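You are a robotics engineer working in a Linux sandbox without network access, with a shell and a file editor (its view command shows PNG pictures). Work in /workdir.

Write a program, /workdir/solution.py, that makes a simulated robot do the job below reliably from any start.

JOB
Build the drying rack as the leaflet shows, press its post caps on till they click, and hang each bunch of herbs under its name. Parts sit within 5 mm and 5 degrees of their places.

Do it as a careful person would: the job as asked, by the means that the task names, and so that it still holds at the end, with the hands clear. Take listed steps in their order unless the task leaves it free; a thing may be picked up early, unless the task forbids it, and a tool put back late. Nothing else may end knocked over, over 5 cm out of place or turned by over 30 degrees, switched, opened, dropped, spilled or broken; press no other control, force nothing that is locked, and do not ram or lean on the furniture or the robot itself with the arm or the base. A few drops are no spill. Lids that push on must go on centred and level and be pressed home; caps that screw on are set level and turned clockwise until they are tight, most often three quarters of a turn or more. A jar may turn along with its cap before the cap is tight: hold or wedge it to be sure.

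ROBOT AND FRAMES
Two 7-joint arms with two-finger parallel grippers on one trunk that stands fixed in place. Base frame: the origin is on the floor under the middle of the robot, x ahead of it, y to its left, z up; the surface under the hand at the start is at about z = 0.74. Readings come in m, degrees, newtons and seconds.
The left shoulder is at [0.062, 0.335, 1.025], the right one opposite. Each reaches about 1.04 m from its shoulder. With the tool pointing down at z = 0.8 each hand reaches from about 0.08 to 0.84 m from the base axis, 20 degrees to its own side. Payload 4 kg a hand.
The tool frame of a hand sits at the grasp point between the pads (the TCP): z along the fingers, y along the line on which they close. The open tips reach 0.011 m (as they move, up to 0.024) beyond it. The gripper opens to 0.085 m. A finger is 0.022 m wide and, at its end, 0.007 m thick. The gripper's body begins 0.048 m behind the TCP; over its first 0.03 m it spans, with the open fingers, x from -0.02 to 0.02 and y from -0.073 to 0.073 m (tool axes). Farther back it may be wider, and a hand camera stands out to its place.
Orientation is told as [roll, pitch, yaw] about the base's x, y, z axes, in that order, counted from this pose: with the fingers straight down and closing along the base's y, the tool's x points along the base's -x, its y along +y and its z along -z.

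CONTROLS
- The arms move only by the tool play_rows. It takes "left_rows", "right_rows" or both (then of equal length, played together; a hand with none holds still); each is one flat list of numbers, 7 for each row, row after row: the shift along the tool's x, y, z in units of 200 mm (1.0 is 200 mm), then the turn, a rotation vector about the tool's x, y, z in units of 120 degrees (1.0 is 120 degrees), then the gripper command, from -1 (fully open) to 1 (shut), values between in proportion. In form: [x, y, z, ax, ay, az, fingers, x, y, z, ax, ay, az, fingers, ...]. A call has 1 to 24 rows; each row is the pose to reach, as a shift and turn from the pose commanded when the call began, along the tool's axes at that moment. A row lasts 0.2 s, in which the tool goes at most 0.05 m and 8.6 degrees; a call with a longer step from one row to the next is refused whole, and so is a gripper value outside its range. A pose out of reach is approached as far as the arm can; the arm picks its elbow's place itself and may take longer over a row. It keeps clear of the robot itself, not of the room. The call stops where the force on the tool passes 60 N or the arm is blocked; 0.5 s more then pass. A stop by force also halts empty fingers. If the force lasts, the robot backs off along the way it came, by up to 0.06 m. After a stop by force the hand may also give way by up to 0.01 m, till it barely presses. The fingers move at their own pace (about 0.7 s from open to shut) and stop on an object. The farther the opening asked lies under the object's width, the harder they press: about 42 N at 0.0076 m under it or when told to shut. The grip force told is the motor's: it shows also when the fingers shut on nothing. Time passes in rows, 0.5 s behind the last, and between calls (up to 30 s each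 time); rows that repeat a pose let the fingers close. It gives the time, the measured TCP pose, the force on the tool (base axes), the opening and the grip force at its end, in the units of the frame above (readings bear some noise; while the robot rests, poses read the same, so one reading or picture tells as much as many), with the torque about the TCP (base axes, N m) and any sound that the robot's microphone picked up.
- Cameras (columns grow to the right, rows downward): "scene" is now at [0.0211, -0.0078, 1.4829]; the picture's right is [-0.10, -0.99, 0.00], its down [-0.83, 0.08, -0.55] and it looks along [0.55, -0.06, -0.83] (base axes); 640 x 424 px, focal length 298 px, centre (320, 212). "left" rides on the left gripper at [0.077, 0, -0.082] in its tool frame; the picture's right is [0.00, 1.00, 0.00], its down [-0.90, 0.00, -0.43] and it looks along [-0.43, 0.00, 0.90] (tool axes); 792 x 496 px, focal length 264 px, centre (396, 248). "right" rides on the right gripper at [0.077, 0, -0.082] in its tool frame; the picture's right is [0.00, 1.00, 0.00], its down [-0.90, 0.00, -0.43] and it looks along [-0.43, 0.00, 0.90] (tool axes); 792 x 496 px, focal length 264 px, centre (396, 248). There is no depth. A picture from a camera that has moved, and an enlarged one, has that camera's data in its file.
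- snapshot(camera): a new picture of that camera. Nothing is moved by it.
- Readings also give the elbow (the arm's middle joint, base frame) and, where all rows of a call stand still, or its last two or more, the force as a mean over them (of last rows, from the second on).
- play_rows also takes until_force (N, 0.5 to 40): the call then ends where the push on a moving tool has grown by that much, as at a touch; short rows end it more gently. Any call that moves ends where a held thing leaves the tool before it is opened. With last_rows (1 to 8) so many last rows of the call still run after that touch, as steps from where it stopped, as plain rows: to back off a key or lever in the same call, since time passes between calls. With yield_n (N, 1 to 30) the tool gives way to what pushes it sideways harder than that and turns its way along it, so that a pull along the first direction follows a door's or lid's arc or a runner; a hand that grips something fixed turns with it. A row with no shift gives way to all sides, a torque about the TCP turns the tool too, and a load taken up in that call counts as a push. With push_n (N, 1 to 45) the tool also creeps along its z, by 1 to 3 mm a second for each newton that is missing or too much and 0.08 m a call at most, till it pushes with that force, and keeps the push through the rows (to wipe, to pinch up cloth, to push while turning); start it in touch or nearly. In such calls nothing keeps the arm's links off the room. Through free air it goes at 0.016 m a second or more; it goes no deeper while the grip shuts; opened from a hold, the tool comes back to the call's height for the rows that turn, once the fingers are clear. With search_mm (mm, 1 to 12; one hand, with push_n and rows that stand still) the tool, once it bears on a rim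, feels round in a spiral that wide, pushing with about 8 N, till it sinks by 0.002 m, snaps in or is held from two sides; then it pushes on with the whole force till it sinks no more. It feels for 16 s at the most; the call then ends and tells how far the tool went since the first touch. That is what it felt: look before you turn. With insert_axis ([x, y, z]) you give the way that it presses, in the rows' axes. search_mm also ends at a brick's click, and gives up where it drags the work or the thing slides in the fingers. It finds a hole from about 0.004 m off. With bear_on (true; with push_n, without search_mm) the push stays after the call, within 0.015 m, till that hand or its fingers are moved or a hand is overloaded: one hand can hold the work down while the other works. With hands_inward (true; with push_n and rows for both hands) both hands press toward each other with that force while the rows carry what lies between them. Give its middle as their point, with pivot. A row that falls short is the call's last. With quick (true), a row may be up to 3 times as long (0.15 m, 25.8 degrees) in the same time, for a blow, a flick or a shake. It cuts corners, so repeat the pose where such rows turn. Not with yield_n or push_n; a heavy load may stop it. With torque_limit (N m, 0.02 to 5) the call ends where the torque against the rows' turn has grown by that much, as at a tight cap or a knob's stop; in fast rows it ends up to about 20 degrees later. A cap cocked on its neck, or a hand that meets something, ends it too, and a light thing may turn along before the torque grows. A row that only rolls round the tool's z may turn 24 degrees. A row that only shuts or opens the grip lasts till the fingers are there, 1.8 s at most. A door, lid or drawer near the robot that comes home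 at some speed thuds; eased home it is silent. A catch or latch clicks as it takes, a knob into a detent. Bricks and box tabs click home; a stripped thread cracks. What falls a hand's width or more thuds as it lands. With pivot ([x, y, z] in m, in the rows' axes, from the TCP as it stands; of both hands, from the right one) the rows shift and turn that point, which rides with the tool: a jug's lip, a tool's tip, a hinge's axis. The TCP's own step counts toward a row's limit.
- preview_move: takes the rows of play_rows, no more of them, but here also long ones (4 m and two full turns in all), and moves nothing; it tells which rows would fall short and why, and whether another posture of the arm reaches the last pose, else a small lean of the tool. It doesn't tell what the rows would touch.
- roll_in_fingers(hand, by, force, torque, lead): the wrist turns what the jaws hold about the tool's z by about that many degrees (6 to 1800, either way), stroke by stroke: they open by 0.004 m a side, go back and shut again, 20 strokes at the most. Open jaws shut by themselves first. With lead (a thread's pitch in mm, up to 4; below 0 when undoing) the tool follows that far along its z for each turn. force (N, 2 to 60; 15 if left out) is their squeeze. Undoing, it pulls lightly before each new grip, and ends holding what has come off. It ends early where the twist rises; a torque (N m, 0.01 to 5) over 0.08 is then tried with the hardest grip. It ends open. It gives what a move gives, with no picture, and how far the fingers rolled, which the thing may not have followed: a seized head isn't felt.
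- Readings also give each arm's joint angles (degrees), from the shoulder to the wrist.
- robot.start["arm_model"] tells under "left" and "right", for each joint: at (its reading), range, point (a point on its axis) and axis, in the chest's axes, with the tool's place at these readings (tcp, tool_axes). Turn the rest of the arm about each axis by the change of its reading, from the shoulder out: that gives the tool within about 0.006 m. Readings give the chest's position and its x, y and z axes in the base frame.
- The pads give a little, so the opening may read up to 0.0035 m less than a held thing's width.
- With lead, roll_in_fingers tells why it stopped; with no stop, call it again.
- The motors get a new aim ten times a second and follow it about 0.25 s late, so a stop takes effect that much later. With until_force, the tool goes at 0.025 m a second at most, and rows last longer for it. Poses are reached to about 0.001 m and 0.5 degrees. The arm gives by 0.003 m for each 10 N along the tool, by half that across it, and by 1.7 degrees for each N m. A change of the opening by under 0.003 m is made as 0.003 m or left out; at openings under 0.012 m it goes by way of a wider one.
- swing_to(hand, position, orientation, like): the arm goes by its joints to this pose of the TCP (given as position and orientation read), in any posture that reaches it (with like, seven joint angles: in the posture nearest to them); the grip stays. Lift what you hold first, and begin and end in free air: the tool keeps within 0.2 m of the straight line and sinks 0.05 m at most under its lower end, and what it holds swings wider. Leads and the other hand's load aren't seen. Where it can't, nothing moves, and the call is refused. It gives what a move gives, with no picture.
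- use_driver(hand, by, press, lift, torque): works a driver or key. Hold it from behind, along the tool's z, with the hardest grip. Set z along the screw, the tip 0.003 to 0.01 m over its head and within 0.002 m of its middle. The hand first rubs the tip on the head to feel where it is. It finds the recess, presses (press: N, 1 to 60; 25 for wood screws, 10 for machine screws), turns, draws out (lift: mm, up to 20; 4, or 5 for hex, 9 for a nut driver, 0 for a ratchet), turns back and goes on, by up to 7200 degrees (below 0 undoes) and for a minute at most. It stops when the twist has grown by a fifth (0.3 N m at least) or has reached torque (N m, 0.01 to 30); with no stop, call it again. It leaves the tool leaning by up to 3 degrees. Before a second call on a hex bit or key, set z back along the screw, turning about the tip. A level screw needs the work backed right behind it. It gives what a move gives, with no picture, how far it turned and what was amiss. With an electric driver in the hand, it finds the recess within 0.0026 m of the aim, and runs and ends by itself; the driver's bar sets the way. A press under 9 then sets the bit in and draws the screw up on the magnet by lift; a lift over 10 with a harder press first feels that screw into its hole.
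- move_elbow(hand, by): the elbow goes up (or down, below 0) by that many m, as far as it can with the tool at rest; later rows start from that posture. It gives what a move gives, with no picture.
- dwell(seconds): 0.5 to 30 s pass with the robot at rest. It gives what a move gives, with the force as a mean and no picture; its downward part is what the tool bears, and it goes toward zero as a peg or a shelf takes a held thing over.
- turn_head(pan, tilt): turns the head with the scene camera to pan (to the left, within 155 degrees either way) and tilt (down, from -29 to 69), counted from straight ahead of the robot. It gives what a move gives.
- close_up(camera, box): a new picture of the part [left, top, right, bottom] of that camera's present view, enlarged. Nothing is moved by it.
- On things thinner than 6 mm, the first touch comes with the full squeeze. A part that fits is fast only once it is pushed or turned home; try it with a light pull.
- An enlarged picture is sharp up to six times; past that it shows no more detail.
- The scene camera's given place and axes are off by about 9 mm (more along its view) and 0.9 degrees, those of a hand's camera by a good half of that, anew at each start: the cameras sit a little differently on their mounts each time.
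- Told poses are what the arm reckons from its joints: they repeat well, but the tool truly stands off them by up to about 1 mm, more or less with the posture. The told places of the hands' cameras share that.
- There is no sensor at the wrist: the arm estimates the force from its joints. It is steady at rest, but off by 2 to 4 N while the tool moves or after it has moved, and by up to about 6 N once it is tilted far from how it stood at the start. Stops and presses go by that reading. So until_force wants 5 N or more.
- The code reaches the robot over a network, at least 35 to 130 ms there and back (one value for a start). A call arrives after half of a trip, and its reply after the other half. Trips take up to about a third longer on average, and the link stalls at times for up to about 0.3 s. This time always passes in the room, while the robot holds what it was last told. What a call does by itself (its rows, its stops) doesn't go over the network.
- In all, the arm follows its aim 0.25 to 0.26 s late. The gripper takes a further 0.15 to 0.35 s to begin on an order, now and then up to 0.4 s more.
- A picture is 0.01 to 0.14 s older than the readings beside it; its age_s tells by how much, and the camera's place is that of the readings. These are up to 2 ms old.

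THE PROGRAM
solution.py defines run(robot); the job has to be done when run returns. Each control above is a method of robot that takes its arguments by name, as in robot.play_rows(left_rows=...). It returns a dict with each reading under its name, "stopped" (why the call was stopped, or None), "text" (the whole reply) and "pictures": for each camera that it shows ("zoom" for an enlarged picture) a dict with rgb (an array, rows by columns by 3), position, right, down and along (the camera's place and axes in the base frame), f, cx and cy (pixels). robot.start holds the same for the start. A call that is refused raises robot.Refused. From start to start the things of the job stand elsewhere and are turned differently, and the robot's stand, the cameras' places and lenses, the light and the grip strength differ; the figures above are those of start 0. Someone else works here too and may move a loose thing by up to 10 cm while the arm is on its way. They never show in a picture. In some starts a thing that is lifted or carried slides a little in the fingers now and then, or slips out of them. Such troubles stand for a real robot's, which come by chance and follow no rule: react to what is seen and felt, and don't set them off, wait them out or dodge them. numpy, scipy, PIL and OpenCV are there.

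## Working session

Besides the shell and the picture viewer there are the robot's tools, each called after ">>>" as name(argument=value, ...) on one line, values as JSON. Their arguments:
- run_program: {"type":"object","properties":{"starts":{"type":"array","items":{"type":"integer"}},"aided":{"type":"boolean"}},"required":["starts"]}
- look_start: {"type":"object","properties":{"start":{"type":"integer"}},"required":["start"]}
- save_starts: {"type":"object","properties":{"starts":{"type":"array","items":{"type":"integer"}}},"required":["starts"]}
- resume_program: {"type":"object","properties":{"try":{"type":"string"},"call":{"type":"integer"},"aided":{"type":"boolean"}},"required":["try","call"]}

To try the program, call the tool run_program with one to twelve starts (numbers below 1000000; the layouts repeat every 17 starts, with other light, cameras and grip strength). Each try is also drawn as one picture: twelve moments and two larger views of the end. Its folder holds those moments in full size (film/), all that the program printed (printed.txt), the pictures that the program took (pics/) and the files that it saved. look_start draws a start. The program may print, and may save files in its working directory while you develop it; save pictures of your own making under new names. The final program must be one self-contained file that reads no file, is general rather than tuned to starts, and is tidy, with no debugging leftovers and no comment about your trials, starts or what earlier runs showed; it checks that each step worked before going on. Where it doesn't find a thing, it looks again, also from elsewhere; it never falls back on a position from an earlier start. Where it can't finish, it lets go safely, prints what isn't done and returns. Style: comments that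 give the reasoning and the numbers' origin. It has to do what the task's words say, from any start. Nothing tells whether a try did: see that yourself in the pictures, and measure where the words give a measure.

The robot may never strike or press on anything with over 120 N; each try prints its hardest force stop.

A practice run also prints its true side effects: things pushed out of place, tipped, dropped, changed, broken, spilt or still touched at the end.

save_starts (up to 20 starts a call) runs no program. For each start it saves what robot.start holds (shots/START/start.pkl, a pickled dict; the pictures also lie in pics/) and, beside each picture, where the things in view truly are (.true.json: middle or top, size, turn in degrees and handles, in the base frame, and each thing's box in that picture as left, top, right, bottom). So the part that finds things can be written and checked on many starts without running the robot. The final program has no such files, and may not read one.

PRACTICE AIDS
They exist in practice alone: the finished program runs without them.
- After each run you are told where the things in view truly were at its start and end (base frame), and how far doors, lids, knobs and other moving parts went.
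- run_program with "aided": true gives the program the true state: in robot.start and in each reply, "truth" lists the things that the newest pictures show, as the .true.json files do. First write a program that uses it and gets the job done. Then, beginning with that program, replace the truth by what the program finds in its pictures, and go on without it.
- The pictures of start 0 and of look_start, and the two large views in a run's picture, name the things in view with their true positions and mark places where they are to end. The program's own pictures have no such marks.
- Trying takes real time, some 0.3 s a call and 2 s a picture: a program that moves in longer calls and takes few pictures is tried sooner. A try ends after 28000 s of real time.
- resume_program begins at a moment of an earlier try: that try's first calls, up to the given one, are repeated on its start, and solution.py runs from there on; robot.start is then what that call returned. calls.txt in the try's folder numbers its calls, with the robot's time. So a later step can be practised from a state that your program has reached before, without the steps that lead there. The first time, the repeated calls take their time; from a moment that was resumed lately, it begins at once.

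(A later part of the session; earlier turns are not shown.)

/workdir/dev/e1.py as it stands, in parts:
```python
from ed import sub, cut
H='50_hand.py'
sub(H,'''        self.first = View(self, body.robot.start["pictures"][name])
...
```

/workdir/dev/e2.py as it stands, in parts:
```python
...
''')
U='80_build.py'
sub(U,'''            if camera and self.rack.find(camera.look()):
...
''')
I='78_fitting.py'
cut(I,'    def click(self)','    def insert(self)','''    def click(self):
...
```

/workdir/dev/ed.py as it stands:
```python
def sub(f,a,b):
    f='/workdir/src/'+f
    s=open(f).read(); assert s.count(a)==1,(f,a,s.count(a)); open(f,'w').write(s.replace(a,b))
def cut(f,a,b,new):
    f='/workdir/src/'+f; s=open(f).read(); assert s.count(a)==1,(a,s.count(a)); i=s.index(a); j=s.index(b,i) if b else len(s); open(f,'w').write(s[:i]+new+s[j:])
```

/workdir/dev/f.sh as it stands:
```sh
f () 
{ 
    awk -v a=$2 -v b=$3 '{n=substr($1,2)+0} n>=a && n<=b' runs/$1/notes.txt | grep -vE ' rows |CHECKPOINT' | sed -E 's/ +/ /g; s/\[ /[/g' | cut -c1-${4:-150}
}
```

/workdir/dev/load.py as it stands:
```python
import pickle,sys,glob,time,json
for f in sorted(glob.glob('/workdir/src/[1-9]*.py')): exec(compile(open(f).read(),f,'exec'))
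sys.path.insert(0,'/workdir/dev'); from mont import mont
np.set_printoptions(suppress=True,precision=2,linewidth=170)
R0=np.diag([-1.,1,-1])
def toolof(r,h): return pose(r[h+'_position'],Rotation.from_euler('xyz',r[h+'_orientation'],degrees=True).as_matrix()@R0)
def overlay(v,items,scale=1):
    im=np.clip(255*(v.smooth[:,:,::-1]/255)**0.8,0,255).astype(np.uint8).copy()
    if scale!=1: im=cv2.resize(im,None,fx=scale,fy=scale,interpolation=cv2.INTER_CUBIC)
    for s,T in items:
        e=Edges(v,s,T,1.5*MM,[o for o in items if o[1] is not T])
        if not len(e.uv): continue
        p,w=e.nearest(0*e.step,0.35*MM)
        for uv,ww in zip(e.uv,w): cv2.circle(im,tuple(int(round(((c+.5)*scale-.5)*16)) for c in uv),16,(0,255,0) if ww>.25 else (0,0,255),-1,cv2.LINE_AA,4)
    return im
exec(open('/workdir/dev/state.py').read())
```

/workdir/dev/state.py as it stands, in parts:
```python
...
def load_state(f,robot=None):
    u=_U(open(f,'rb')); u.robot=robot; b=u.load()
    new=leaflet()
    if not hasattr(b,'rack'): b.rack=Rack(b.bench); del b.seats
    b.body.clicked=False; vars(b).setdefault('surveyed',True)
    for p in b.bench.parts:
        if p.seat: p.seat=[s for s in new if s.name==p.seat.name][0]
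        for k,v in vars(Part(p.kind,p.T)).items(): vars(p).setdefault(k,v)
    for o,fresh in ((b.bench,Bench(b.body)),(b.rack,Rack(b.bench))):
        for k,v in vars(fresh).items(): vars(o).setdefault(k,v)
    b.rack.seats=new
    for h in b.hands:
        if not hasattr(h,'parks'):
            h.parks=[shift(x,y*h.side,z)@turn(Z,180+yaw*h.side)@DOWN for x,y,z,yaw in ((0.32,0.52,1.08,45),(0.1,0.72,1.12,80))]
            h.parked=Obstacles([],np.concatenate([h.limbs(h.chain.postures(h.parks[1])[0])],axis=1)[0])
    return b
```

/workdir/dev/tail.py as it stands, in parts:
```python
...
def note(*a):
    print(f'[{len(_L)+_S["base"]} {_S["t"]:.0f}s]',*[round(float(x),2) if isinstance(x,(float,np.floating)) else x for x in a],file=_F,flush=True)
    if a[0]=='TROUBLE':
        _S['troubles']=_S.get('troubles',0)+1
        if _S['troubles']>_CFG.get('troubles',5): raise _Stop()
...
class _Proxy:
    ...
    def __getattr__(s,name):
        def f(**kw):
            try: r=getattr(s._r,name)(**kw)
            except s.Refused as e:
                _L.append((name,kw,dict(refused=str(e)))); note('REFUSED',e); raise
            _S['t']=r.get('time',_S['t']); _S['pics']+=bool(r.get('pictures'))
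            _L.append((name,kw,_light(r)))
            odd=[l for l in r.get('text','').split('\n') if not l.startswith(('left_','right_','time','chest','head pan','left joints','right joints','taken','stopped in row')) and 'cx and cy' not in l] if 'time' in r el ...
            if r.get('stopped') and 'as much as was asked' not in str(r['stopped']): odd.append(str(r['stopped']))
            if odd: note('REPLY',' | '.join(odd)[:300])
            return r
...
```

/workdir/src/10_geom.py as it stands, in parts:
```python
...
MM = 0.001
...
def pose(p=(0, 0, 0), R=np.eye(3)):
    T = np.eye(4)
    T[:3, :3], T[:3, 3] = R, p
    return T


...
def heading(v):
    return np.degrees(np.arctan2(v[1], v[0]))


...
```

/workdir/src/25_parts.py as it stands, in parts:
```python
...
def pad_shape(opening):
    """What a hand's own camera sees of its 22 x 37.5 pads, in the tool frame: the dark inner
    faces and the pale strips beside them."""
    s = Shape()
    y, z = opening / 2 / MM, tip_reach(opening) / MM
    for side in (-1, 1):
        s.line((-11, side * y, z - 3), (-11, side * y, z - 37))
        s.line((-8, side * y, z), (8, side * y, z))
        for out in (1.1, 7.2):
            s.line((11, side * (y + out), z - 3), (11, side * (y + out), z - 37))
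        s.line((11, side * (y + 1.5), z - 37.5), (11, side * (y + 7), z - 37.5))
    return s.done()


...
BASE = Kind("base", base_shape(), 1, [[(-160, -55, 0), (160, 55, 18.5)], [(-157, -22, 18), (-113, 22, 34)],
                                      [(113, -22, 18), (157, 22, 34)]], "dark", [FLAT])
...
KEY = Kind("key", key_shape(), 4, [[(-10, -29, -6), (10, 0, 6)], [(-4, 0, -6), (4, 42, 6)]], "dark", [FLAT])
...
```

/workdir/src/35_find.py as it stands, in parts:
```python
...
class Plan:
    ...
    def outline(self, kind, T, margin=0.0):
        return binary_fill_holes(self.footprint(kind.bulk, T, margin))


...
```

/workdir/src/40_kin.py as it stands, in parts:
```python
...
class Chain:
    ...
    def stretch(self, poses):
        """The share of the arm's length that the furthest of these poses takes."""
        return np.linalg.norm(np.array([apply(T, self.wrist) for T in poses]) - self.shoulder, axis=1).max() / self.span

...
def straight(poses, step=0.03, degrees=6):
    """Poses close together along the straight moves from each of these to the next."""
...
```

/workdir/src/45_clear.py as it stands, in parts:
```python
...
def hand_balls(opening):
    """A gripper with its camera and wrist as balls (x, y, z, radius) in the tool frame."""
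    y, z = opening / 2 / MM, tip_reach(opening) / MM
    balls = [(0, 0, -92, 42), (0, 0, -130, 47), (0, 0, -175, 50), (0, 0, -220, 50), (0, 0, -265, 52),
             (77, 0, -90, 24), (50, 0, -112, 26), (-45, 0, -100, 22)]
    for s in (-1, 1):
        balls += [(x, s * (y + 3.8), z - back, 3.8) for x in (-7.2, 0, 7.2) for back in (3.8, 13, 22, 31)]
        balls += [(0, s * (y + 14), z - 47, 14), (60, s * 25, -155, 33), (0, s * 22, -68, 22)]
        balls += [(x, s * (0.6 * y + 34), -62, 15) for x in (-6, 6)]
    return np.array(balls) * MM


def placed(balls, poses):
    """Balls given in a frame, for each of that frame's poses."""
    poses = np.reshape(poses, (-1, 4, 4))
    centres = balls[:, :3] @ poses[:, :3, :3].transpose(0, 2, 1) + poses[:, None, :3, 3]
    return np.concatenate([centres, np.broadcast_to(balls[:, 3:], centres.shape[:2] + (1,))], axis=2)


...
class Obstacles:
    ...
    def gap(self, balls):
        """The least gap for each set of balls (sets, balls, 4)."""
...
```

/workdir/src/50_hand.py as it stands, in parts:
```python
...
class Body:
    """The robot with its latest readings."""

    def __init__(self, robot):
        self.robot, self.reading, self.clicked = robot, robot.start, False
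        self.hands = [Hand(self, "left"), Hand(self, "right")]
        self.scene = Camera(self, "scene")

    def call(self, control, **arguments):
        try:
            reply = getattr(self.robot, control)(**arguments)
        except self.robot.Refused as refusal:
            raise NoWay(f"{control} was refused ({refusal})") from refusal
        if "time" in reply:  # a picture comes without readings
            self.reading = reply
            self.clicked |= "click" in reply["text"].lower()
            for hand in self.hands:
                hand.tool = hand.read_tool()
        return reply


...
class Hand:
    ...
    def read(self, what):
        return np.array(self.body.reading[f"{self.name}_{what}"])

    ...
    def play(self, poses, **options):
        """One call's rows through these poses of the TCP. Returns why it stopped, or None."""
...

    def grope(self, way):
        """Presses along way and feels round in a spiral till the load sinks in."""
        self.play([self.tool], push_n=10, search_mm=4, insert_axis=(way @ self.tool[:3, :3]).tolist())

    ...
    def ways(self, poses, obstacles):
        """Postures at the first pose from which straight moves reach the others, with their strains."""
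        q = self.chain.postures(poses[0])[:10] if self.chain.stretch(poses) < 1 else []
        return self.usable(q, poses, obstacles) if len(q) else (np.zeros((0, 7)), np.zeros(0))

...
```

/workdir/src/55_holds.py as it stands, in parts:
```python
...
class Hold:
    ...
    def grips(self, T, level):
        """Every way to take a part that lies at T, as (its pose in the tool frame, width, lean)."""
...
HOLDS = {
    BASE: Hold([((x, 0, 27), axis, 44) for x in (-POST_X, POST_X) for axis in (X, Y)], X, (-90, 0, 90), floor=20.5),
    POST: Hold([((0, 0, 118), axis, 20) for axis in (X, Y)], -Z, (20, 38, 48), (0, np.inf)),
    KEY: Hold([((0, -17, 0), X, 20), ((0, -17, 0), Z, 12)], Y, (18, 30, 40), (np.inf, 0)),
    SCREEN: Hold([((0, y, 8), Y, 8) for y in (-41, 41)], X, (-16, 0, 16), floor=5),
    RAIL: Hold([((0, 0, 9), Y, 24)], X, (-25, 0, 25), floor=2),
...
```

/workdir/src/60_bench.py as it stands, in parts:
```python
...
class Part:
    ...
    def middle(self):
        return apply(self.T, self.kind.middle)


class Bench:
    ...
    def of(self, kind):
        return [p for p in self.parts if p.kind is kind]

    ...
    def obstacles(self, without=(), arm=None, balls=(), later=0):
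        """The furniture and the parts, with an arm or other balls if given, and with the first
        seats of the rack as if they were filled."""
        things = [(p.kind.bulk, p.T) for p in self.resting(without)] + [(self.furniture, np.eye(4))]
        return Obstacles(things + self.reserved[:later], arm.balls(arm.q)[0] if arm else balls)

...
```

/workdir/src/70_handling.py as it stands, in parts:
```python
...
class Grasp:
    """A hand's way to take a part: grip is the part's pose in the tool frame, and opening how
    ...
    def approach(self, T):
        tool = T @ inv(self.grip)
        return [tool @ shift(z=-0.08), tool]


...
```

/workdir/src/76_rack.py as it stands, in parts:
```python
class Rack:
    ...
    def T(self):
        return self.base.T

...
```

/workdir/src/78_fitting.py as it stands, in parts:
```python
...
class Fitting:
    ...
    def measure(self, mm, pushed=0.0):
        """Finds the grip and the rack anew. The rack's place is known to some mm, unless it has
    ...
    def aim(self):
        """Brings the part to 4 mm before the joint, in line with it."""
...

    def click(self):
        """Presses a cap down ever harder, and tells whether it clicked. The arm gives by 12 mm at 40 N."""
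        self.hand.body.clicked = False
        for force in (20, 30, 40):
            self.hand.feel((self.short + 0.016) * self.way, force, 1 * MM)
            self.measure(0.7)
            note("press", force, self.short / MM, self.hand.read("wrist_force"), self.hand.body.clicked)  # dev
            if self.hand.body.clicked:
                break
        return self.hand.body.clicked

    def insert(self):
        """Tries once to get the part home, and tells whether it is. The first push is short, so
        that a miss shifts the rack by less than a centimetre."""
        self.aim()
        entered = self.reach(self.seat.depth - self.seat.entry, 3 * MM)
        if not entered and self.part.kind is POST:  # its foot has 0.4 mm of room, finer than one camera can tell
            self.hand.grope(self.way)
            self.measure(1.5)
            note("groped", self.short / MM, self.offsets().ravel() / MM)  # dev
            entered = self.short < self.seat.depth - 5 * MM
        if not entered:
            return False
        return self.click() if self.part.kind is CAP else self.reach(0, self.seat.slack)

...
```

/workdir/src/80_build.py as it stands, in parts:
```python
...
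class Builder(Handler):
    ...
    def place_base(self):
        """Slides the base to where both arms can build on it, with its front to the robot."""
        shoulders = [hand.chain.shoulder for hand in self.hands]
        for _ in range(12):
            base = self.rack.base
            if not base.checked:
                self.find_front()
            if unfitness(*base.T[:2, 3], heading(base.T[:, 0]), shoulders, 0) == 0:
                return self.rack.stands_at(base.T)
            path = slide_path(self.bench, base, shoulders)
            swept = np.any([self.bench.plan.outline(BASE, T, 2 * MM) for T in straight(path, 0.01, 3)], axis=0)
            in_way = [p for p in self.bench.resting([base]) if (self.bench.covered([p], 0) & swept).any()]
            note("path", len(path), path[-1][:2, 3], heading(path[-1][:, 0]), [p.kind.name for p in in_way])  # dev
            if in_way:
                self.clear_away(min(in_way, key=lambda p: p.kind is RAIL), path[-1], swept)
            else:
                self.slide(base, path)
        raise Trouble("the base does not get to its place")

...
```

```bash
cd /workdir && cat src/30_fit.py | head -235
```

```text
# ---------------------------------------------------------------- pictures and edge fitting

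def camera_pose(picture):
    axes = np.array([picture["right"], picture["down"], picture["along"]]).T
    return pose(picture["position"], Rotation.from_matrix(axes).as_matrix())


def unblocked(points, eye):
    return np.zeros(len(points), bool)


class View:
    """A picture with its camera. mount corrects the camera's told place; blocked tells which
    points the robot itself hides."""

    def __init__(self, camera, picture, mount=np.eye(4), blocked=unblocked):
        self.camera, self.blocked = camera, blocked
        self.T = camera_pose(picture) @ mount
        self.f, self.centre = picture["f"], np.array([picture["cx"], picture["cy"]]) - 0.5
        self.smooth = cv2.GaussianBlur(np.asarray(picture["rgb"], np.float32), (0, 0), 0.7)
        self.size = np.array(self.smooth.shape[1::-1])

    @property
    def eye(self):
        return self.T[:3, 3]

    def project(self, points, T=None):
        """Pixels and depths of points, for the camera at T if given."""
        c = apply(inv(self.T if T is None else T), points)
        return self.f * c[..., :2] / np.maximum(c[..., 2:], 1e-3) + self.centre, c[..., 2]

    def shows(self, points, border=3):
        uv, depth = self.project(points)
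        seen = (depth > 0.03) & (uv > border).all(-1) & (uv < self.size - 1 - border).all(-1)
        seen[seen] = ~self.blocked(points[seen], self.eye)
        return seen

    def at(self, image, uv):
        """Values of an image of this view at any array of pixels."""
        flat = uv.reshape(-1, 2).astype(np.float32)
        count = len(flat)
        flat = np.resize(flat, (count // 1000 + 1, 1000, 2))  # OpenCV limits a map's sides
        values = cv2.remap(image, flat, None, cv2.INTER_LINEAR, borderMode=cv2.BORDER_REPLICATE)
        return values.reshape(flat.size // 2, -1)[:count].reshape(uv.shape[:-1] + image.shape[2:])


class Edges:
    """Short pieces of a shape's visible edges in one view, each with the picture's edge
    strength along a line across it, out to reach (m at the part) on either side."""

    STEPS = 41  # samples on each line

    def __init__(self, view, shape, T, reach, others=(), keep=None):
        self.view = view
        eye = apply(inv(T), view.eye)
        a, b = shape.edges(eye)
        # Pieces of about 10 pixels, but 2 to 8 mm: long enough to average the grain away.
        piece = np.clip(10 * np.linalg.norm((a + b) / 2 - eye, axis=1) / view.f, 2 * MM, 8 * MM)
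        counts = np.maximum(1, np.linalg.norm(b - a, axis=1) // piece).astype(int)
        edge = np.repeat(np.arange(len(a)), counts)
        part = np.concatenate([(np.arange(n) + 0.5) / n for n in counts])
        half = ((b - a) / counts[:, None] * 0.35)[edge]
        points = a[edge] + part[:, None] * (b - a)[edge]
        if keep is not None:
            points, half = points[keep(points)], half[keep(points)]
        world = apply(T, points)
        seen = view.shows(world, 6)
        seen[seen] = ~hidden(shape.boxes, (points + 1.2 * MM * unit(eye - points))[seen], eye, 0.25 * MM)
        for other, place in others:
            near = apply(inv(place), world[seen] + 1.2 * MM * unit(view.eye - world[seen]))
            seen[seen] = ~hidden(other.boxes, near, apply(inv(place), view.eye))
        uv, depth = view.project(world)
        along = view.project(apply(T, points + half))[0] - uv
        seen &= np.linalg.norm(along, axis=1) > 0.14 * view.f * np.linalg.norm(half, axis=1) / np.abs(depth)
        self.points, self.uv, along = points[seen], uv[seen], along[seen]
        self.normal = unit(along)[:, ::-1] * (1, -1)
        self.pixel = depth[seen] / view.f  # size of a pixel at each piece, m
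        self.step = np.maximum(reach / self.pixel / (self.STEPS // 2), 0.25)  # pixels
        self.strength = self.profiles(along) if seen.any() else np.zeros((0, self.STEPS))

    def profiles(self, along):
        offsets = np.arange(self.STEPS) - self.STEPS // 2
        line = self.uv[:, None] + (self.step[:, None] * offsets)[..., None] * self.normal[:, None]
        gap = (np.maximum(self.step, 1.0)[:, None] * self.normal)[:, None]
        ahead, behind = (sum(self.view.at(self.view.smooth, line + t * along[:, None] + side)
                             for t in np.linspace(-1, 1, 5)) / 5 for side in (gap, -gap))
        # Taken relative to the light about it, an edge is as strong in the shade as in the sun.
        r, g, b = ((ahead - behind) / (ahead.mean(1, keepdims=True) + 14)).transpose(2, 0, 1)
        return np.sqrt(((r + g + b) / 3) ** 2 + (r - b) ** 2 + (g - (r + b) / 2) ** 2)

    def offsets(self, T, camera):
        """Where the pieces fall on their lines (pixels) for these poses of part and camera."""
        uv = self.view.project(apply(T, self.points), camera)[0]
        return np.sum((uv - self.uv) * self.normal, axis=1)

    def nearest(self, offsets, width):
        """The edge that best suits each piece, as an offset, with a weight from 0 to 1. Strong
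        edges count more, and those further off than width (m) less."""
        g = self.strength
        mid = g[:, 1:-1]
        peak = (mid > g[:, :-2]) & (mid >= g[:, 2:])
        fine = 0.5 * (g[:, :-2] - g[:, 2:]) / np.minimum(g[:, :-2] - 2 * mid + g[:, 2:], -1e-6)
        place = (np.arange(1, self.STEPS - 1) - self.STEPS // 2 + np.clip(fine, -1, 1)) * self.step[:, None]
        width = np.maximum(width / self.pixel, 0.7)[:, None]
        worth = peak * mid ** 2 / (mid ** 2 + 0.12 ** 2) / (1 + ((place - offsets[:, None]) / width) ** 2) ** 2
        best = worth.argmax(1)[:, None]
        return np.take_along_axis(place, best, 1)[:, 0], np.take_along_axis(worth, best, 1)[:, 0]

    @property
    def noise(self):
        """Scatter of a measured edge in pixels: a third of a pixel, and 0.15 mm for its easing."""
        return np.hypot(0.35, 0.15 * MM / self.pixel)


def slopes(function, count):
    """Derivatives at zero of a function of so many small numbers."""
    value = function(np.zeros(count))
    return np.array([function(1e-5 * e) - value for e in np.eye(count)]).T / 1e-5


def best_offset(edges, J, sigma):
    """Searches the range that sigma allows for the change of pose that lays most pieces on
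    edges. Plain descent would settle on whichever edge happens to be next."""
    rng = np.random.default_rng(0)
    strength = np.vstack([e.strength for e in edges]).astype(np.float32)
    rows = np.arange(0, len(J), 1 + len(J) // 500)
    strength = strength / (strength + 0.2)
    J = (J / np.concatenate([e.step for e in edges])[:, None])[rows]
    best = np.zeros(len(sigma))
    for scale, blur in ((1.0, 2.0), (0.4, 1.3), (0.15, 0.8)):
        smooth = cv2.GaussianBlur(strength, (13, 1), blur, borderType=cv2.BORDER_CONSTANT)
        tries = best + np.vstack([0 * best, rng.normal(size=(1200, len(sigma))) * sigma * scale])
        index = np.clip(np.rint(tries @ J.T).astype(int) + Edges.STEPS // 2, 0, Edges.STEPS - 1)
        score = smooth[rows, index].mean(1) * (1 - 0.01 * np.sum((tries / sigma) ** 2, axis=1))
        best = tries[score.argmax()]
    return best


class Guess:
    """A pose that fit() may improve: T may be off by sigma along and about the axes of frame.
    With a shape it is a part's pose, and keep may choose the edges to go by. Without one it is
    the correction of a camera's place, in the camera's own axes."""

    def __init__(self, shape, T, sigma, frame, keep=None):
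        self.shape, self.T, self.sigma, self.frame, self.keep = shape, T, np.maximum(sigma, 1e-6), frame, keep
        self.shown = 0    # how many pieces of its edges are in view
        self.share = 0.0  # of these, how many were found where the pose puts them
        self.score = 0.0  # the same as a sum, to choose between poses that show more or fewer edges

    def at(self, x):
        return self.frame @ twist(x) @ inv(self.frame) @ self.T

    def reach(self):
        """How far its edges may lie from where they are expected."""
        points = 0.7 * Z[None] if self.shape is None else apply(self.T, self.shape.edges(Z)[0])
        if self.keep is not None:
            points = points[self.keep(apply(inv(self.T), points))]
        lever = np.linalg.norm(apply(inv(self.frame), points), axis=1).max(initial=0)
        return 2.5 * max(self.sigma[:3].max(), lever * self.sigma[3:].max())


def fit(guesses, views, others=(), cameras=None):
    """Moves the guesses till their edges match the views. others are (shape, pose) of things
    that may hide them; cameras maps a camera to the guess of its correction."""
    cameras = cameras or {}
    unknowns = list(guesses) + list(cameras.values())
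    slot = {id(u): slice(6 * i, 6 * i + 6) for i, u in enumerate(unknowns)}
    sigma = np.concatenate([u.sigma for u in unknowns])
    x = np.zeros(len(sigma))
    told = {id(v): v.T for v in views}

    def eye(view, x):
        camera = cameras.get(view.camera)
        return told[id(view)] if camera is None else told[id(view)] @ camera.at(x[slot[id(camera)]])

    def offsets(guess, edges, x):
        return edges.offsets(guess.at(x[slot[id(guess)]]), eye(edges.view, x))

    def measure(reach):
        """All edge pieces, with how each moves with the unknowns."""
        pieces, rows = [], []
        for view in views:
            view.T = eye(view, x)
            for g in guesses:
                rest = list(others) + [(o.shape, o.at(x[slot[id(o)]])) for o in guesses if o is not g]
                edges = Edges(view, g.shape, g.at(x[slot[id(g)]]), reach(g), rest, g.keep)
                if len(edges.uv):
                    J = np.zeros((len(edges.uv), len(x)))
                    for u in filter(None, (g, cameras.get(view.camera))):
                        spot = np.eye(len(x))[slot[id(u)]]
                        J[:, slot[id(u)]] = slopes(lambda d: offsets(g, edges, x + d @ spot), 6)
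                    pieces.append((g, edges))
                    rows.append(J)
        return pieces, np.vstack(rows or [np.zeros((0, len(x)))])

    def search(group, reach):
        pieces, J = measure(reach)
        for u in group:
            mine = np.abs(J[:, slot[id(u)]]).sum(1) > 0
            ends = np.cumsum([len(e.uv) for _, e in pieces])
            edges = [e for (_, e), end in zip(pieces, ends) if mine[end - 1]]
            if edges:
                x[slot[id(u)]] += best_offset(edges, J[mine][:, slot[id(u)]], u.sigma)

    loose = [c for c in cameras.values() if c.reach() > 3 * MM]
    if loose:
        search(loose, lambda g: min(max(c.reach() for c in loose), 45 * MM))
    search(guesses, lambda g: np.clip(g.reach(), 2 * MM, 20 * MM))
    found = {}
    for reach in (3 * MM, 1.5 * MM):
        pieces, J = measure(lambda g: reach)
        if not pieces:
            break
        noise = np.concatenate([e.noise for _, e in pieces])
        for width in np.geomspace(reach / 3, 0.35 * MM, 4):
            now = [offsets(g, e, x) for g, e in pieces]
            found = {(id(g), id(e)): e.nearest(o, width) for (g, e), o in zip(pieces, now)}
            place, weight = np.hstack(list(found.values()))
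            # Neighbouring pieces share their errors, so four count as one against the prior.
            w = weight / noise ** 2 / 4
            x += np.linalg.solve(J.T * w @ J + np.diag(sigma ** -2), J.T @ (w * (place - np.concatenate(now))) - x / sigma ** 2)
    for view in views:
        view.T = eye(view, x)
    for u in unknowns:
        weights = np.concatenate([w for (owner, _), (_, w) in found.items() if owner == id(u)] or [[]])
        u.T, u.shown = u.at(x[slot[id(u)]]), len(weights)
        u.share, u.score = np.sum(weights > 0.25) / max(u.shown, 8), np.sum(weights - 0.3)
```

```bash
cd /workdir && . dev/f.sh; grep -n 'left cap' runs/018_start1/notes.txt | head -3; tail -42 runs/018_start1/notes.txt | grep -vE ' rows ' | sed -E 's/ +/ /g' | cut -c1-210
```

```text
257:[360 689s] fill the left cap left 1.78 [0.6  0.49 0.75]
[369 713s] took cap 22.1 30.7 [0.4 1.2 0.6]
[370 713s] confirm cap 0.92 0.85 39 [ 1.79 0.1 0.19 -0.01 -0.33 0. ]
[371 715s] CHECKPOINT 9
[374 726s] watch 38 [-0.93 0.37 -0.03]
[375 726s] rack 0 0.66 340 [-0.34 1.15 0.33 0.07 0.02 0.1 ]
[377 726s] measure 2 0.73 0.6 361 [ 1.83 0.23 -1.03 0.09 -0.01 -0.16] [ 0.86 -0.97 1.18 0.01 -0.01 0. ] [ 0.93 0.13 -0.98]
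[381 731s] measure 2 0.67 0.56 417 [-0.88 -0.11 -0.47 -0.1 0.37 0.15] [ 0.27 -0.09 0.48 0. 0.01 0.02] [ 0.94 0.46 -1.04]
[381 731s] aim 12.0 [-0.41 0.11 -0.79]
[384 738s] pushed 5.0 4.88 [-0.2 0.1 1.2]
[386 738s] measure 2 0.88 0.83 434 [-0.34 0.01 0.43 0.05 -0.02 -0.07] [-0.76 0.75 0.35 0.07 0.1 0.17] [ 0.56 1.01 -0.91]
[386 738s] reach 7.0 3.73 [ 0.39 0.64 -3.73]
[387 744s] REPLY heard: snap
[389 744s] measure 2 0.85 0.84 393 [-2.47 0.02 -1.54 -0.14 2.05 0.18] [ 0.69 1.02 -0.25 -0.06 0.04 -0.03] [ 0.45 0.98 -0.89]
[389 744s] press 20 0.05 [ 0.5 3.1 17.9] False
[392 750s] measure 2 0.86 0.85 395 [-1.85 0.06 -1.27 -0.18 1.66 0.24] [ 0.15 1.33 0.04 -0.16 -0.04 0.2 ] [ 0.55 0.98 -0.89]
[392 750s] press 30 0.13 [-2.4 3. 36.7] False
[393 756s] REPLY heard: pop | stops so far: 1, the hardest at 60 N | stopped in row 17 (left hand): the force on the tool passed its limit at 60 N (the readings are from after the stop); the commanded pose is n
[395 756s] measure 2 0.86 0.86 420 [ 0.06 -0.03 -0.11 -0.06 0.13 0.03] [ 0.63 1.16 0.06 0.06 0.05 -0.66] [ 0.53 0.79 -0.94]
[395 756s] press 40 1.2 [-1.1 3.7 6.5] False
[396 760s] REPLY stops so far: 1, the hardest at 60 N
[398 760s] measure 2 0.91 0.82 429 [-0.1 0.13 0.18 0.25 -0.01 -0.36] [-2.06 -2.73 0.16 0.14 -0.04 0.4 ] [ 0.14 1. -0.9 ]
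[399 763s] REPLY stops so far: 1, the hardest at 60 N
[401 763s] measure 2 0.85 0.82 432 [-0.2 -0.06 0.17 0.04 -0.12 -0.01] [ 0.27 0.13 -0.03 -0.02 -0.02 -0.03] [-0.04 0.9 -0.95]
[401 763s] aim 12.0 [-0.08 0.16 -0.51]
[402 766s] REPLY stops so far: 1, the hardest at 60 N
[403 768s] REPLY stops so far: 1, the hardest at 60 N
[403 768s] pushed 5.0 5.11 [-1.4 0.7 -0.4]
[405 768s] measure 2 0.9 0.84 450 [-0.07 -0.09 0.14 -0.17 0.63 0.21] [ 0.11 -0.15 -0.2 -0.01 0.03 0.06] [ 0.04 0.7 -1.06]
[405 768s] reach 7.0 5.14 [-0.19 0.44 -5.14]
[406 775s] REPLY heard: snap | stops so far: 1, the hardest at 60 N
[408 775s] measure 2 0.84 0.86 407 [ 0.24 0.01 -0.03 0.19 0.03 -0.32] [-0.24 1.22 -0.07 -0.09 -0.01 -0.14] [-0.02 0.81 -1.01]
[408 775s] press 20 0.16 [-0.2 1.3 0.3] False
[409 781s] REPLY stops so far: 1, the hardest at 60 N
[411 781s] measure 2 0.83 0.86 385 [-0.03 0.06 0.05 -0.46 0.16 0.69] [ 0.99 -0.3 -0.2 0.05 -0.03 0.08] [-0. 0.63 -1.07]
[411 781s] press 30 0.12 [-1. 4.4 22.2] False
[412 786s] REPLY stops so far: 1, the hardest at 60 N
[414 786s] measure 2 0.77 0.83 356 [-0.35 -0.08 -0. -0.13 1.87 0.14] [-0.14 2.11 0.01 -0.24 -0.05 0.36] [-0.06 0.94 -0.98]
[414 786s] press 40 0.28 [-2.5 3.8 43.6] False
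[415 791s] REPLY stops so far: 1, the hardest at 60 N
[415 791s] TROUBLE the left arm fell short of its way (None)
```

```bash
cd /workdir && cat dev/replay.py | head -60; cat dev/t_plan.py | head -30; cat runs/018_start2/notes.txt | cut -c1-200 | tail -30
```

```text
exec(open('/workdir/dev/load.py').read())
import os
def note(*a): print(*[round(float(x),2) if isinstance(x,(float,np.floating)) else x for x in a],flush=True)
class End(Exception): pass
def load_run(d):
    start,L=pickle.load(open(d+'/log.pkl','rb'))
    for k,p in start['pictures'].items(): p['rgb']=cv2.imread(f'{d}/pics/000_{k}.png')[:,:,::-1]
    files=[f for f in sorted(glob.glob(d+'/pics/*.png')) if '/000_' not in f]; i=0
    for n,kw,r in L:
        for p in r.get('pictures',{}).values(): p['file']=files[i]; i+=1
    return start,L
class Replay:
    class Refused(Exception): pass
    def __init__(s,d): s.start,s.L=load_run(d); s.i=0
    def __getattr__(s,name):
        def f(**kw):
            if s.i>=len(s.L): raise End('log ends')
            n,k,r=s.L[s.i]; s.i+=1
            if n!=name: raise End(f'call {s.i}: {name} but log has {n}')
            if 'refused' in r: raise s.Refused(r['refused'])
            r=dict(r); r['pictures']={a:dict(p,rgb=cv2.imread(p['file'])[:,:,::-1]) for a,p in r['pictures'].items()}
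            return r
        return f
def all_views(d):
    """every picture of a run as a View, with the body's state at that moment"""
    R=Replay(d); body=Body(R); out=[]
    for n,kw,r in R.L:
        if 'refused' in r: R.i+=1; continue
        if n in('snapshot','close_up'):
            cam=body.scene if kw['camera']=='scene' else body.hands[kw['camera']=='right'].camera
            rep=body.call(n); p=list(rep['pictures'].values())[0]
            if cam.hand: cam.hand.tool=camera_pose(p)@inv(cam.told)
            v=View(cam,p,np.eye(4),cam.blocked()); v.tool=cam.hand.tool if cam.hand else None; v.width=cam.hand.width if cam.hand else None; v.call=R.i; out.append(v)
        else: body.call(n)
    return body,out
def pictures_of(d):
    """call number -> picture (with rgb), also for resumed runs"""
    start,L=pickle.load(open(d+'/log.pkl','rb'))
    files=sorted(glob.glob(d+'/pics/*.png')); n=sum(len(r.get('pictures',{})) for _,_,r in L); files=files[len(files)-n:]
    base=min(int(f.split('_')[-1][:-4]) for f in glob.glob(d+'/state_*.pkl')) if not os.path.exists(d+'/pics/000_scene.png') else 0
    pics={}; i=0
    for k,(n,kw,r) in enumerate(L):
        for p in r.get('pictures',{}).values():
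            p['file']=files[i]; p['camera']=kw.get('camera'); pics[k+base+1]=p; i+=1
    return pics
def view_of(b,p):
    p['rgb']=cv2.imread(p['file'])[:,:,::-1]
    cam=b.body.scene if p['camera']=='scene' else b.hands[p['camera']=='right'].camera
    v=View(cam,p,cam.mount); v.tool=camera_pose(p)@inv(cam.told); return v
exec(open('/workdir/dev/replay.py').read())
_n=note
for a in sys.argv[1:]:
    d=f'/workdir/runs/010_start{a}'
    body,V=all_views(d); B=Builder(Replay(d)); B.body=body; B.hands=body.hands; b=B.bench=Bench(body)
    note=lambda *a:None
    b.sketch(V[0]); b.take_stock(V[1:5]); b.furnish(V[1:5]); print(a,[k.name for k in b.missing()])
    dump_state(B,f'/workdir/dev/s{a}.pkl')
[17 46s] lettering 1.24
[17 46s] path 6 [0.63 0.03] -90.06 ['rail']
[17 46s] rows left 2 to [ 12.5   53.59 -39.05  71.26  33.61  66.35  42.83] strain 0.42 0.3
[20 52s] confirm rail 0.95 0.94 237 [-1.21 -0.24  0.45  0.01 -0.08 -0.02]
[23 59s] took rail 23.9 37.1 [-0.7 -0.2  0.9]
[24 59s] confirm rail 0.94 0.91 183 [-0.03  0.23  0.1   0.02  0.02  0.02]
[25 61s] path 7 [0.62 0.05] -90.06 []
[25 61s] rows left 2 to [-42.88   1.92  -6.68  98.35   0.23  79.74  -8.84] strain 0.0 0.0
[26 67s] rows right 2 to [ 14.89  51.65 -18.97  63.12  20.68  61.4  -35.23] strain 0.34 0.31
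[29 72s] confirm base 0.87 0.73 198 [ 0.42 -0.09  0.38 -0.09 -0.1   0.07]
[32 79s] took base 43.9 37.3 [0.6 0.2 0.7]
[33 79s] confirm base 0.87 0.74 202 [-0.04  0.22  0.34 -0.17  0.18 -0.  ]
[36 86s] rows right 2 to [ 20.7   36.96 -50.81  97.28  66.13  59.83  85.28] strain 0.21 0.04
[40 94s] rack 0 0.83 199 [ 0.2   0.85  0.01  0.45 -0.05 -0.06]
[40 94s] aside bunch 4 3.74 [ 0.51 -0.05  0.75]
[40 94s] rows right 2 to [ -5.07  61.58 -54.05  63.51  47.33  75.53 134.48] strain 0.68 0.4
[43 100s] confirm bunch 0.85 0.75 40 [ 0.98 -0.09 -1.24  0.16  1.15 -1.6 ]
[46 106s] took bunch 12.0 25.0 [ 0.  -0.1  0.8]
[47 106s] confirm bunch 0.73 0.6 15 [ 1.05  1.02 -0.66 -1.31  0.37  0.72]
[48 108s] rows right 3 to [  9.68  46.62 -33.87  91.08  31.44  50.28  32.37] strain 0.25 0.17
[54 120s] confirm bunch 0.88 0.82 40 [-0.67  3.29 -0.41 -2.95 -0.68  1.29]
[54 120s] TROUBLE there is no place to lay the key aside
[54 120s] CHECKPOINT 0
[54 120s] TROUBLE there is no place to lay the key aside
[54 120s] CHECKPOINT 0
[54 120s] TROUBLE there is no place to lay the key aside
[54 120s] CHECKPOINT 0
[54 120s] TROUBLE there is no place to lay the key aside
[54 120s] CHECKPOINT 0
[54 120s] TROUBLE there is no place to lay the key aside
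```

```bash
cd /workdir/dev && python3 - <<'E'
from ed import sub, cut
sub('25_parts.py','for out in (1.1, 7.2):','for out in (1.1, 6.3):')
sub('25_parts.py','(11, side * (y + 7), z - 37.5))','(11, side * (y + 6), z - 37.5))')
sub('45_clear.py','''        balls += [(0, s * (y + 14), z - 47, 14)''','''        balls += [(x, s * (y + 9.7), z - back, 3.8) for x in (-3.5, 3.5) for back in (8.5, 17, 26, 34)]
        balls += [(0, s * (y + 14), z - 47, 14)''')
sub('50_hand.py','''    """The robot with its latest readings."""''','''    """The robot with its latest readings, and the last sound that it heard."""''')
sub('50_hand.py','self.robot, self.reading, self.clicked = robot, robot.start, False','self.robot, self.reading, self.sound = robot, robot.start, ""')
sub('50_hand.py','''            self.reading = reply
            self.clicked |= "click" in reply["text"].lower()
''','''            self.reading, self.sound = reply, str(reply.get("heard") or self.sound)
''')
sub('50_hand.py','''    def call(self, control, **arguments):''','''    @property
    def clicked(self):
        return "snap" in self.sound or "click" in self.sound

    def call(self, control, **arguments):''')
sub('50_hand.py','''    def grope(self, way):''','''    def press(self, way, most):
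        """Presses along way, by 2 mm or some 6 N more each time, till something clicks or the push
        has reached most. Then it takes back what the arm has given, so that nothing springs."""
        unloaded, push = self.read("wrist_force"), 0.0
        for _ in range(16):
            if self.body.clicked or push > most:
                break
            self.play([pose(2 * MM * way) @ self.tool])
            push = (unloaded - self.read("wrist_force")) @ way
            note("pressing", push, self.body.sound)  # dev
        self.play([pose(-0.25 * MM * max(0, push) * way) @ self.tool])

    def grope(self, way):''')
cut('78_fitting.py','    def click(self):','    def insert(self):','''    def click(self):
        """Presses a cap home, and tells whether it is: one that has not snapped stands 1.8 mm proud."""
        self.hand.press(self.way, 33)
        self.measure(0.7)
        note("press", self.short / MM, self.hand.read("wrist_force"), self.hand.body.sound)  # dev
        return self.short < (1.5 if self.hand.body.clicked else 0.5) * MM

''')
sub('78_fitting.py','''        self.aim()
        entered''','''        self.hand.body.sound = ""
        self.aim()
        entered''')
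sub('80_build.py','''            swept = np.any([self.bench.plan.outline(BASE, T, 2 * MM) for T in straight(path, 0.01, 3)], axis=0)
''','''            swept = np.any([self.bench.plan.outline(BASE, T, 2 * MM) for T in straight(path, 0.01, 3)], axis=0)
            swept |= self.bench.plan.outline(BASE, path[-1], 0.02)  # the fingers need room beside it
''')
E
sed -i "s/'taken','stopped in row'))/'taken','stopped in row','stops so far'))/" tail.py
sed -i "s/b.body.clicked=False;/b.body.sound='';/" state.py
cd /workdir; python3 - <<'E'
import pickle
s,L=pickle.load(open('runs/018_start1/log.pkl','rb'))
print([repr(r.get('heard')) for _,_,r in L if r.get('heard')])
E
cat > dev/t_key.py <<'E'
exec(open('/workdir/dev/replay.py').read())
exec(open('/workdir/dev/state.py').read())
B=load_state('/workdir/runs/018_start2/state_54.pkl'); b=B.bench
for p in b.parts: print(p.kind.name,p.middle.round(3),round(heading(p.T[:,0])),round(heading(p.T[:,1])))
key=min(b.of(KEY),key=lambda p:np.linalg.norm(p.middle[:2]-(0.752,-0.463)))
print(b.furniture.round(3)[:8,:,:].reshape(-1,6))
hold=HOLDS[KEY]
for later in (0,7):
  obs=b.obstacles([key],later=later)
  for grip,width,lean in hold.grips(key.T,b.level):
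    g=Grasp(None,grip,width,width+0.012,0)
    print(later,lean,round(obs.gap(placed(hand_balls(g.opening),straight(g.approach(key.T),0.01))).min()/MM,1),[round(h.chain.stretch(g.approach(key.T)),2) for h in B.hands], len(B.hands[1].ways(g.approach(key.T),obs)[0]),end=' | ')
  print()
E
python3 dev/t_key.py
```

```text
["'snap'", "'pop'", "'snap'"]
screen [0.53 0.29 0.75] 2 92
screen [0.55 0.41 0.75] -1 89
base [0.62 0.05 0.76] -91 -1
rail [0.54 0.03 0.75] -96 -6
post [0.38 0.01 0.75] -92 0
post [0.46 0.08 0.75] -130 0
bunch [ 0.62 -0.22  0.75] 92 129
bunch [ 0.46 -0.17  0.75] 91 79
bunch [ 0.48 -0.3   0.75] 83 124
bunch [ 0.47 -0.22  0.75] 91 36
bunch [ 0.51 -0.05  0.75] -3 85
bunch [ 0.67 -0.3   0.75] 109 74
key [ 0.62 -0.4   0.75] -63 27
key [ 0.51 -0.46  0.75] -27 63
key [ 0.75 -0.46  0.75] 46 136
key [ 0.45 -0.37  0.75] -5 85
cap [0.48 0.53 0.75] 22 104
cap [0.83 0.19 0.75] -60 -138
[[-0.2  -0.42  0.    0.13  0.42  0.89]
 [-0.1  -0.08  0.    0.08  0.08  1.6 ]
 [ 0.35 -2.    0.    2.    2.    0.73]
 [ 1.05 -2.    0.    2.    2.    2.  ]
 [ 0.9  -2.    0.74  1.2  -0.5   1.  ]
 [ 0.87 -0.5   0.74  1.17 -0.45  1.  ]
 [ 0.78 -0.45  0.74  1.08 -0.4   1.  ]
 [ 0.78 -0.4   0.74  1.08 -0.35  1.  ]]
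0 -45.0 -52.0 [np.float64(1.87), np.float64(1.35)] 0 | 0 -37.5 -52.0 [np.float64(1.82), np.float64(1.3)] 0 | 0 -30.0 -33.0 [np.float64(1.76), np.float64(1.24)] 0 | 0 -22.5 -32.1 [np.float64(1.69), np.float64(1.19)] 0 | 0 -15.0 -10.5 [np.float64(1.62), np.float64(1.13)] 0 | 0 -7.5 -13.6 [np.float64(1.55), np.float64(1.07)] 0 | 0 0.0 -17.8 [np.float64(1.48), np.float64(1.01)] 0 | 0 7.5 -16.6 [np.float64(1.42), np.float64(0.95)] 10 | 0 15.0 -25.7 [np.float64(1.36), np.float64(0.9)] 10 | 0 22.5 -27.6 [np.float64(1.3), np.float64(0.85)] 10 | 0 30.0 -10.2 [np.float64(1.25), np.float64(0.81)] 10 | 0 37.5 -0.1 [np.float64(1.2), np.float64(0.77)] 10 | 0 45.0 0.7 [np.float64(1.15), np.float64(0.74)] 10 | 0 -45.0 0.7 [np.float64(1.15), np.float64(0.74)] 10 | 0 -37.5 -0.1 [np.float64(1.2), np.float64(0.77)] 10 | 0 -30.0 -4.9 [np.float64(1.25), np.float64(0.81)] 10 | 0 -22.5 -12.9 [np.float64(1.3), np.float64(0.85)] 10 | 0 -15.0 -15.0 [np.float64(1.36), np.float64(0.9)] 10 | 0 -7.5 -16.6 [np.float64(1.42), np.float64(0.95)] 10 | 0 0.0 -17.8 [np.float64(1.48), np.float64(1.01)] 0 | 0 7.5 -17.7 [np.float64(1.55), np.float64(1.07)] 0 | 0 15.0 -27.8 [np.float64(1.62), np.float64(1.13)] 0 | 0 22.5 -12.7 [np.float64(1.69), np.float64(1.19)] 0 | 0 30.0 -29.7 [np.float64(1.76), np.float64(1.24)] 0 | 0 37.5 -52.0 [np.float64(1.82), np.float64(1.3)] 0 | 0 45.0 -52.0 [np.float64(1.87), np.float64(1.35)] 0 | 
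7 -45.0 -52.0 [np.float64(1.87), np.float64(1.35)] 0 | 7 -37.5 -52.0 [np.float64(1.82), np.float64(1.3)] 0 | 7 -30.0 -33.0 [np.float64(1.76), np.float64(1.24)] 0 | 7 -22.5 -32.1 [np.float64(1.69), np.float64(1.19)] 0 | 7 -15.0 -10.5 [np.float64(1.62), np.float64(1.13)] 0 | 7 -7.5 -13.6 [np.float64(1.55), np.float64(1.07)] 0 | 7 0.0 -17.8 [np.float64(1.48), np.float64(1.01)] 0 | 7 7.5 -16.6 [np.float64(1.42), np.float64(0.95)] 10 | 7 15.0 -25.7 [np.float64(1.36), np.float64(0.9)] 10 | 7 22.5 -27.6 [np.float64(1.3), np.float64(0.85)] 10 | 7 30.0 -10.2 [np.float64(1.25), np.float64(0.81)] 10 | 7 37.5 -0.1 [np.float64(1.2), np.float64(0.77)] 10 | 7 45.0 0.7 [np.float64(1.15), np.float64(0.74)] 10 | 7 -45.0 0.7 [np.float64(1.15), np.float64(0.74)] 10 | 7 -37.5 -0.1 [np.float64(1.2), np.float64(0.77)] 10 | 7 -30.0 -4.9 [np.float64(1.25), np.float64(0.81)] 10 | 7 -22.5 -12.9 [np.float64(1.3), np.float64(0.85)] 10 | 7 -15.0 -15.0 [np.float64(1.36), np.float64(0.9)] 10 | 7 -7.5 -16.6 [np.float64(1.42), np.float64(0.95)] 10 | 7 0.0 -17.8 [np.float64(1.48), np.float64(1.01)] 0 | 7 7.5 -17.7 [np.float64(1.55), np.float64(1.07)] 0 | 7 15.0 -27.8 [np.float64(1.62), np.float64(1.13)] 0 | 7 22.5 -12.7 [np.float64(1.69), np.float64(1.19)] 0 | 7 30.0 -29.7 [np.float64(1.76), np.float64(1.24)] 0 | 7 37.5 -52.0 [np.float64(1.82), np.float64(1.3)] 0 | 7 45.0 -52.0 [np.float64(1.87), np.float64(1.35)] 0 | 
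```

```bash
cd /workdir && ls runs/018_start2/pics | head -12; python3 - <<'E'
import cv2,glob,numpy as np
f=sorted(glob.glob('/workdir/runs/018_start2/pics/*.png'))
ims=[cv2.imread(x) for x in f[3:8]]
a=cv2.resize(ims[0],(792,496)); 
cv2.imwrite('/workdir/pics/m.png',np.vstack([np.hstack([a,ims[1]]),np.hstack([ims[3],ims[4]])]))
E
```

```text
000_left.json
000_left.png
000_right.json
000_right.png
000_scene.json
000_scene.png
002_scene.json
002_scene.png
004_right.json
004_right.png
008_left.json
008_left.png
```

View /workdir/pics/m.png

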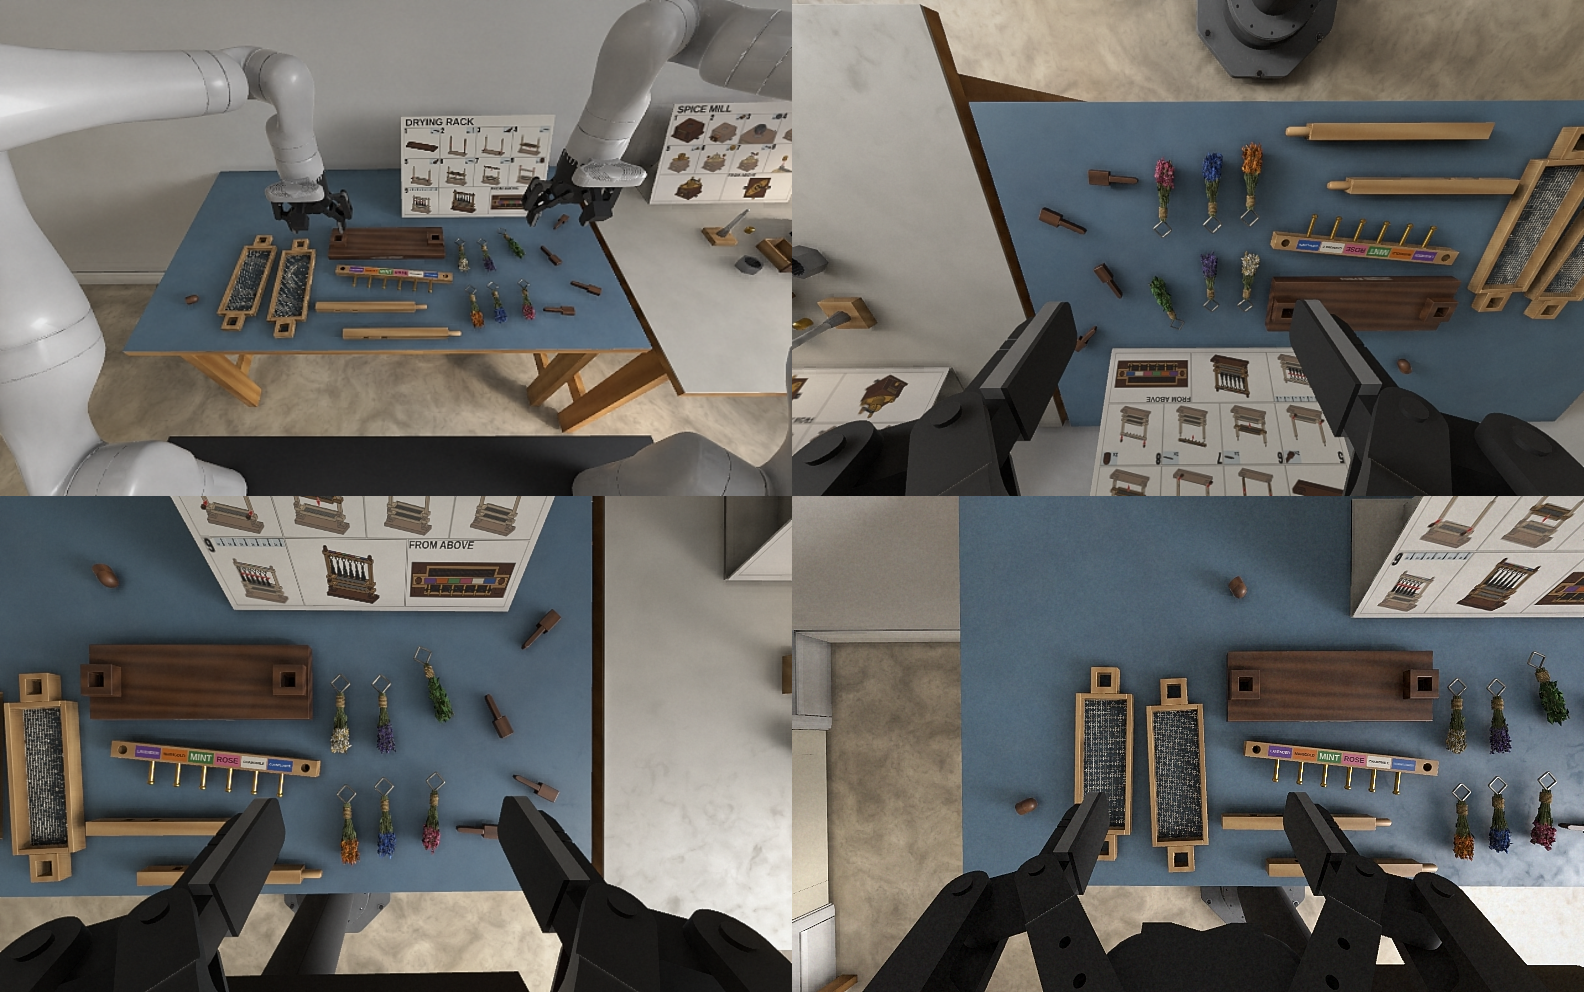

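```bash
cd /workdir && python3 - <<'E'
import json,glob
for s in range(17):
    out={}
    for f in glob.glob(f'shots/{s}/pics/*.true.json'):
        d=json.load(open(f))
        for t in (d if isinstance(d,list) else d.get('things',d)):
            out[t['name']]=t
    if s==0: print(list(out))
    print(s,[(k,v.get('centre') or v.get('middle'),v.get('size'),v.get('turn')) for k,v in out.items() if 'leaf' in k.lower() or 'sheet' in k.lower() or 'card' in k.lower()])
E
cat dev/truth.py | head -20
```

```text
['rack base', 'rack post', 'drying screen', 'wooden key', 'lavender bunch', 'marigold bunch', 'mint bunch', 'rose bunch', 'chamomile bunch', 'cornflower bunch', 'peg rail']
0 []
1 []
2 []
3 []
4 []
5 []
6 []
7 []
8 []
9 []
10 []
11 []
12 []
13 []
14 []
15 []
16 []
import json,glob
def truth(n):
    out=[]
    for k in range(n%17,37,17):
        for f in glob.glob(f'/workdir/shots/{k}/pics/*.true.json'):
            for t in json.load(open(f))['things']:
                if not any(o['name']==t['name'] and sum((a-b)**2 for a,b in zip(o['centre'],t['centre']))<1e-4 for o in out) and (k==n or n>36 or True):
                    t=dict(t,src=k); out.append(t)
    return out
def truth1(n):
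    out=[]
    for f in glob.glob(f'/workdir/shots/{n}/pics/*.true.json'):
        for t in json.load(open(f))['things']:
            if not any(o['name']==t['name'] and o['centre']==t['centre'] for o in out): out.append(t)
    return out
```

```bash
cd /workdir && python3 - <<'E'
import json,glob,numpy as np
f=sorted(glob.glob('/workdir/runs/018_start2/pics/*.png'))
def ray(file,u,v):
    c=json.load(open(file[:-4]+'.json')); d=np.array(c['along'])+(u-c['cx'])/c['f']*np.array(c['right'])+(v-c['cy'])/c['f']*np.array(c['down']); return np.array(c['position']),d
def hit(file,u,v,p,n):
    o,d=ray(file,u,v); return o+d*((p-o)@n)/(d@n)
Z=np.array([0,0,1.]);P=np.array([0,0,.74])
a=hit(f[6],234,114,P,Z); b=hit(f[6],509,115,P,Z); print(a,b)
n=(b-a)/np.linalg.norm(b-a)
for p,uv in ((a,(171,0)),(b,(547,0))):
    q=hit(f[6],*uv,p,n); print(q-p,np.degrees(np.arctan2(q[0]-p[0],q[2]-p[2])))
# top from scene: along edge direction
o,d=ray(f[3],402*640/792,116*424/496); e=np.array([np.sin(np.radians(20)),0,np.cos(np.radians(20))])
for lean in (15,20,25,30):
    nn=np.array([np.cos(np.radians(lean)),0,-np.sin(np.radians(lean))]); print(lean,o+d*((a-o)@nn)/(d@nn))
E
```

```text
[0.79644391 0.02302808 0.74      ] [ 0.79655347 -0.41969585  0.74      ]
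[7.17050161e-02 1.77446311e-05 1.18752380e-01] 31.12440284488859
[8.71582720e-02 2.15688033e-05 1.05126049e-01] 39.66156680503572
15 [ 0.87604162 -0.01601225  1.03706269]
20 [ 0.89989767 -0.01646056  1.02423686]
25 [ 0.92315505 -0.01689762  1.0117329 ]
30 [ 0.94618149 -0.01733034  0.99935309]
```

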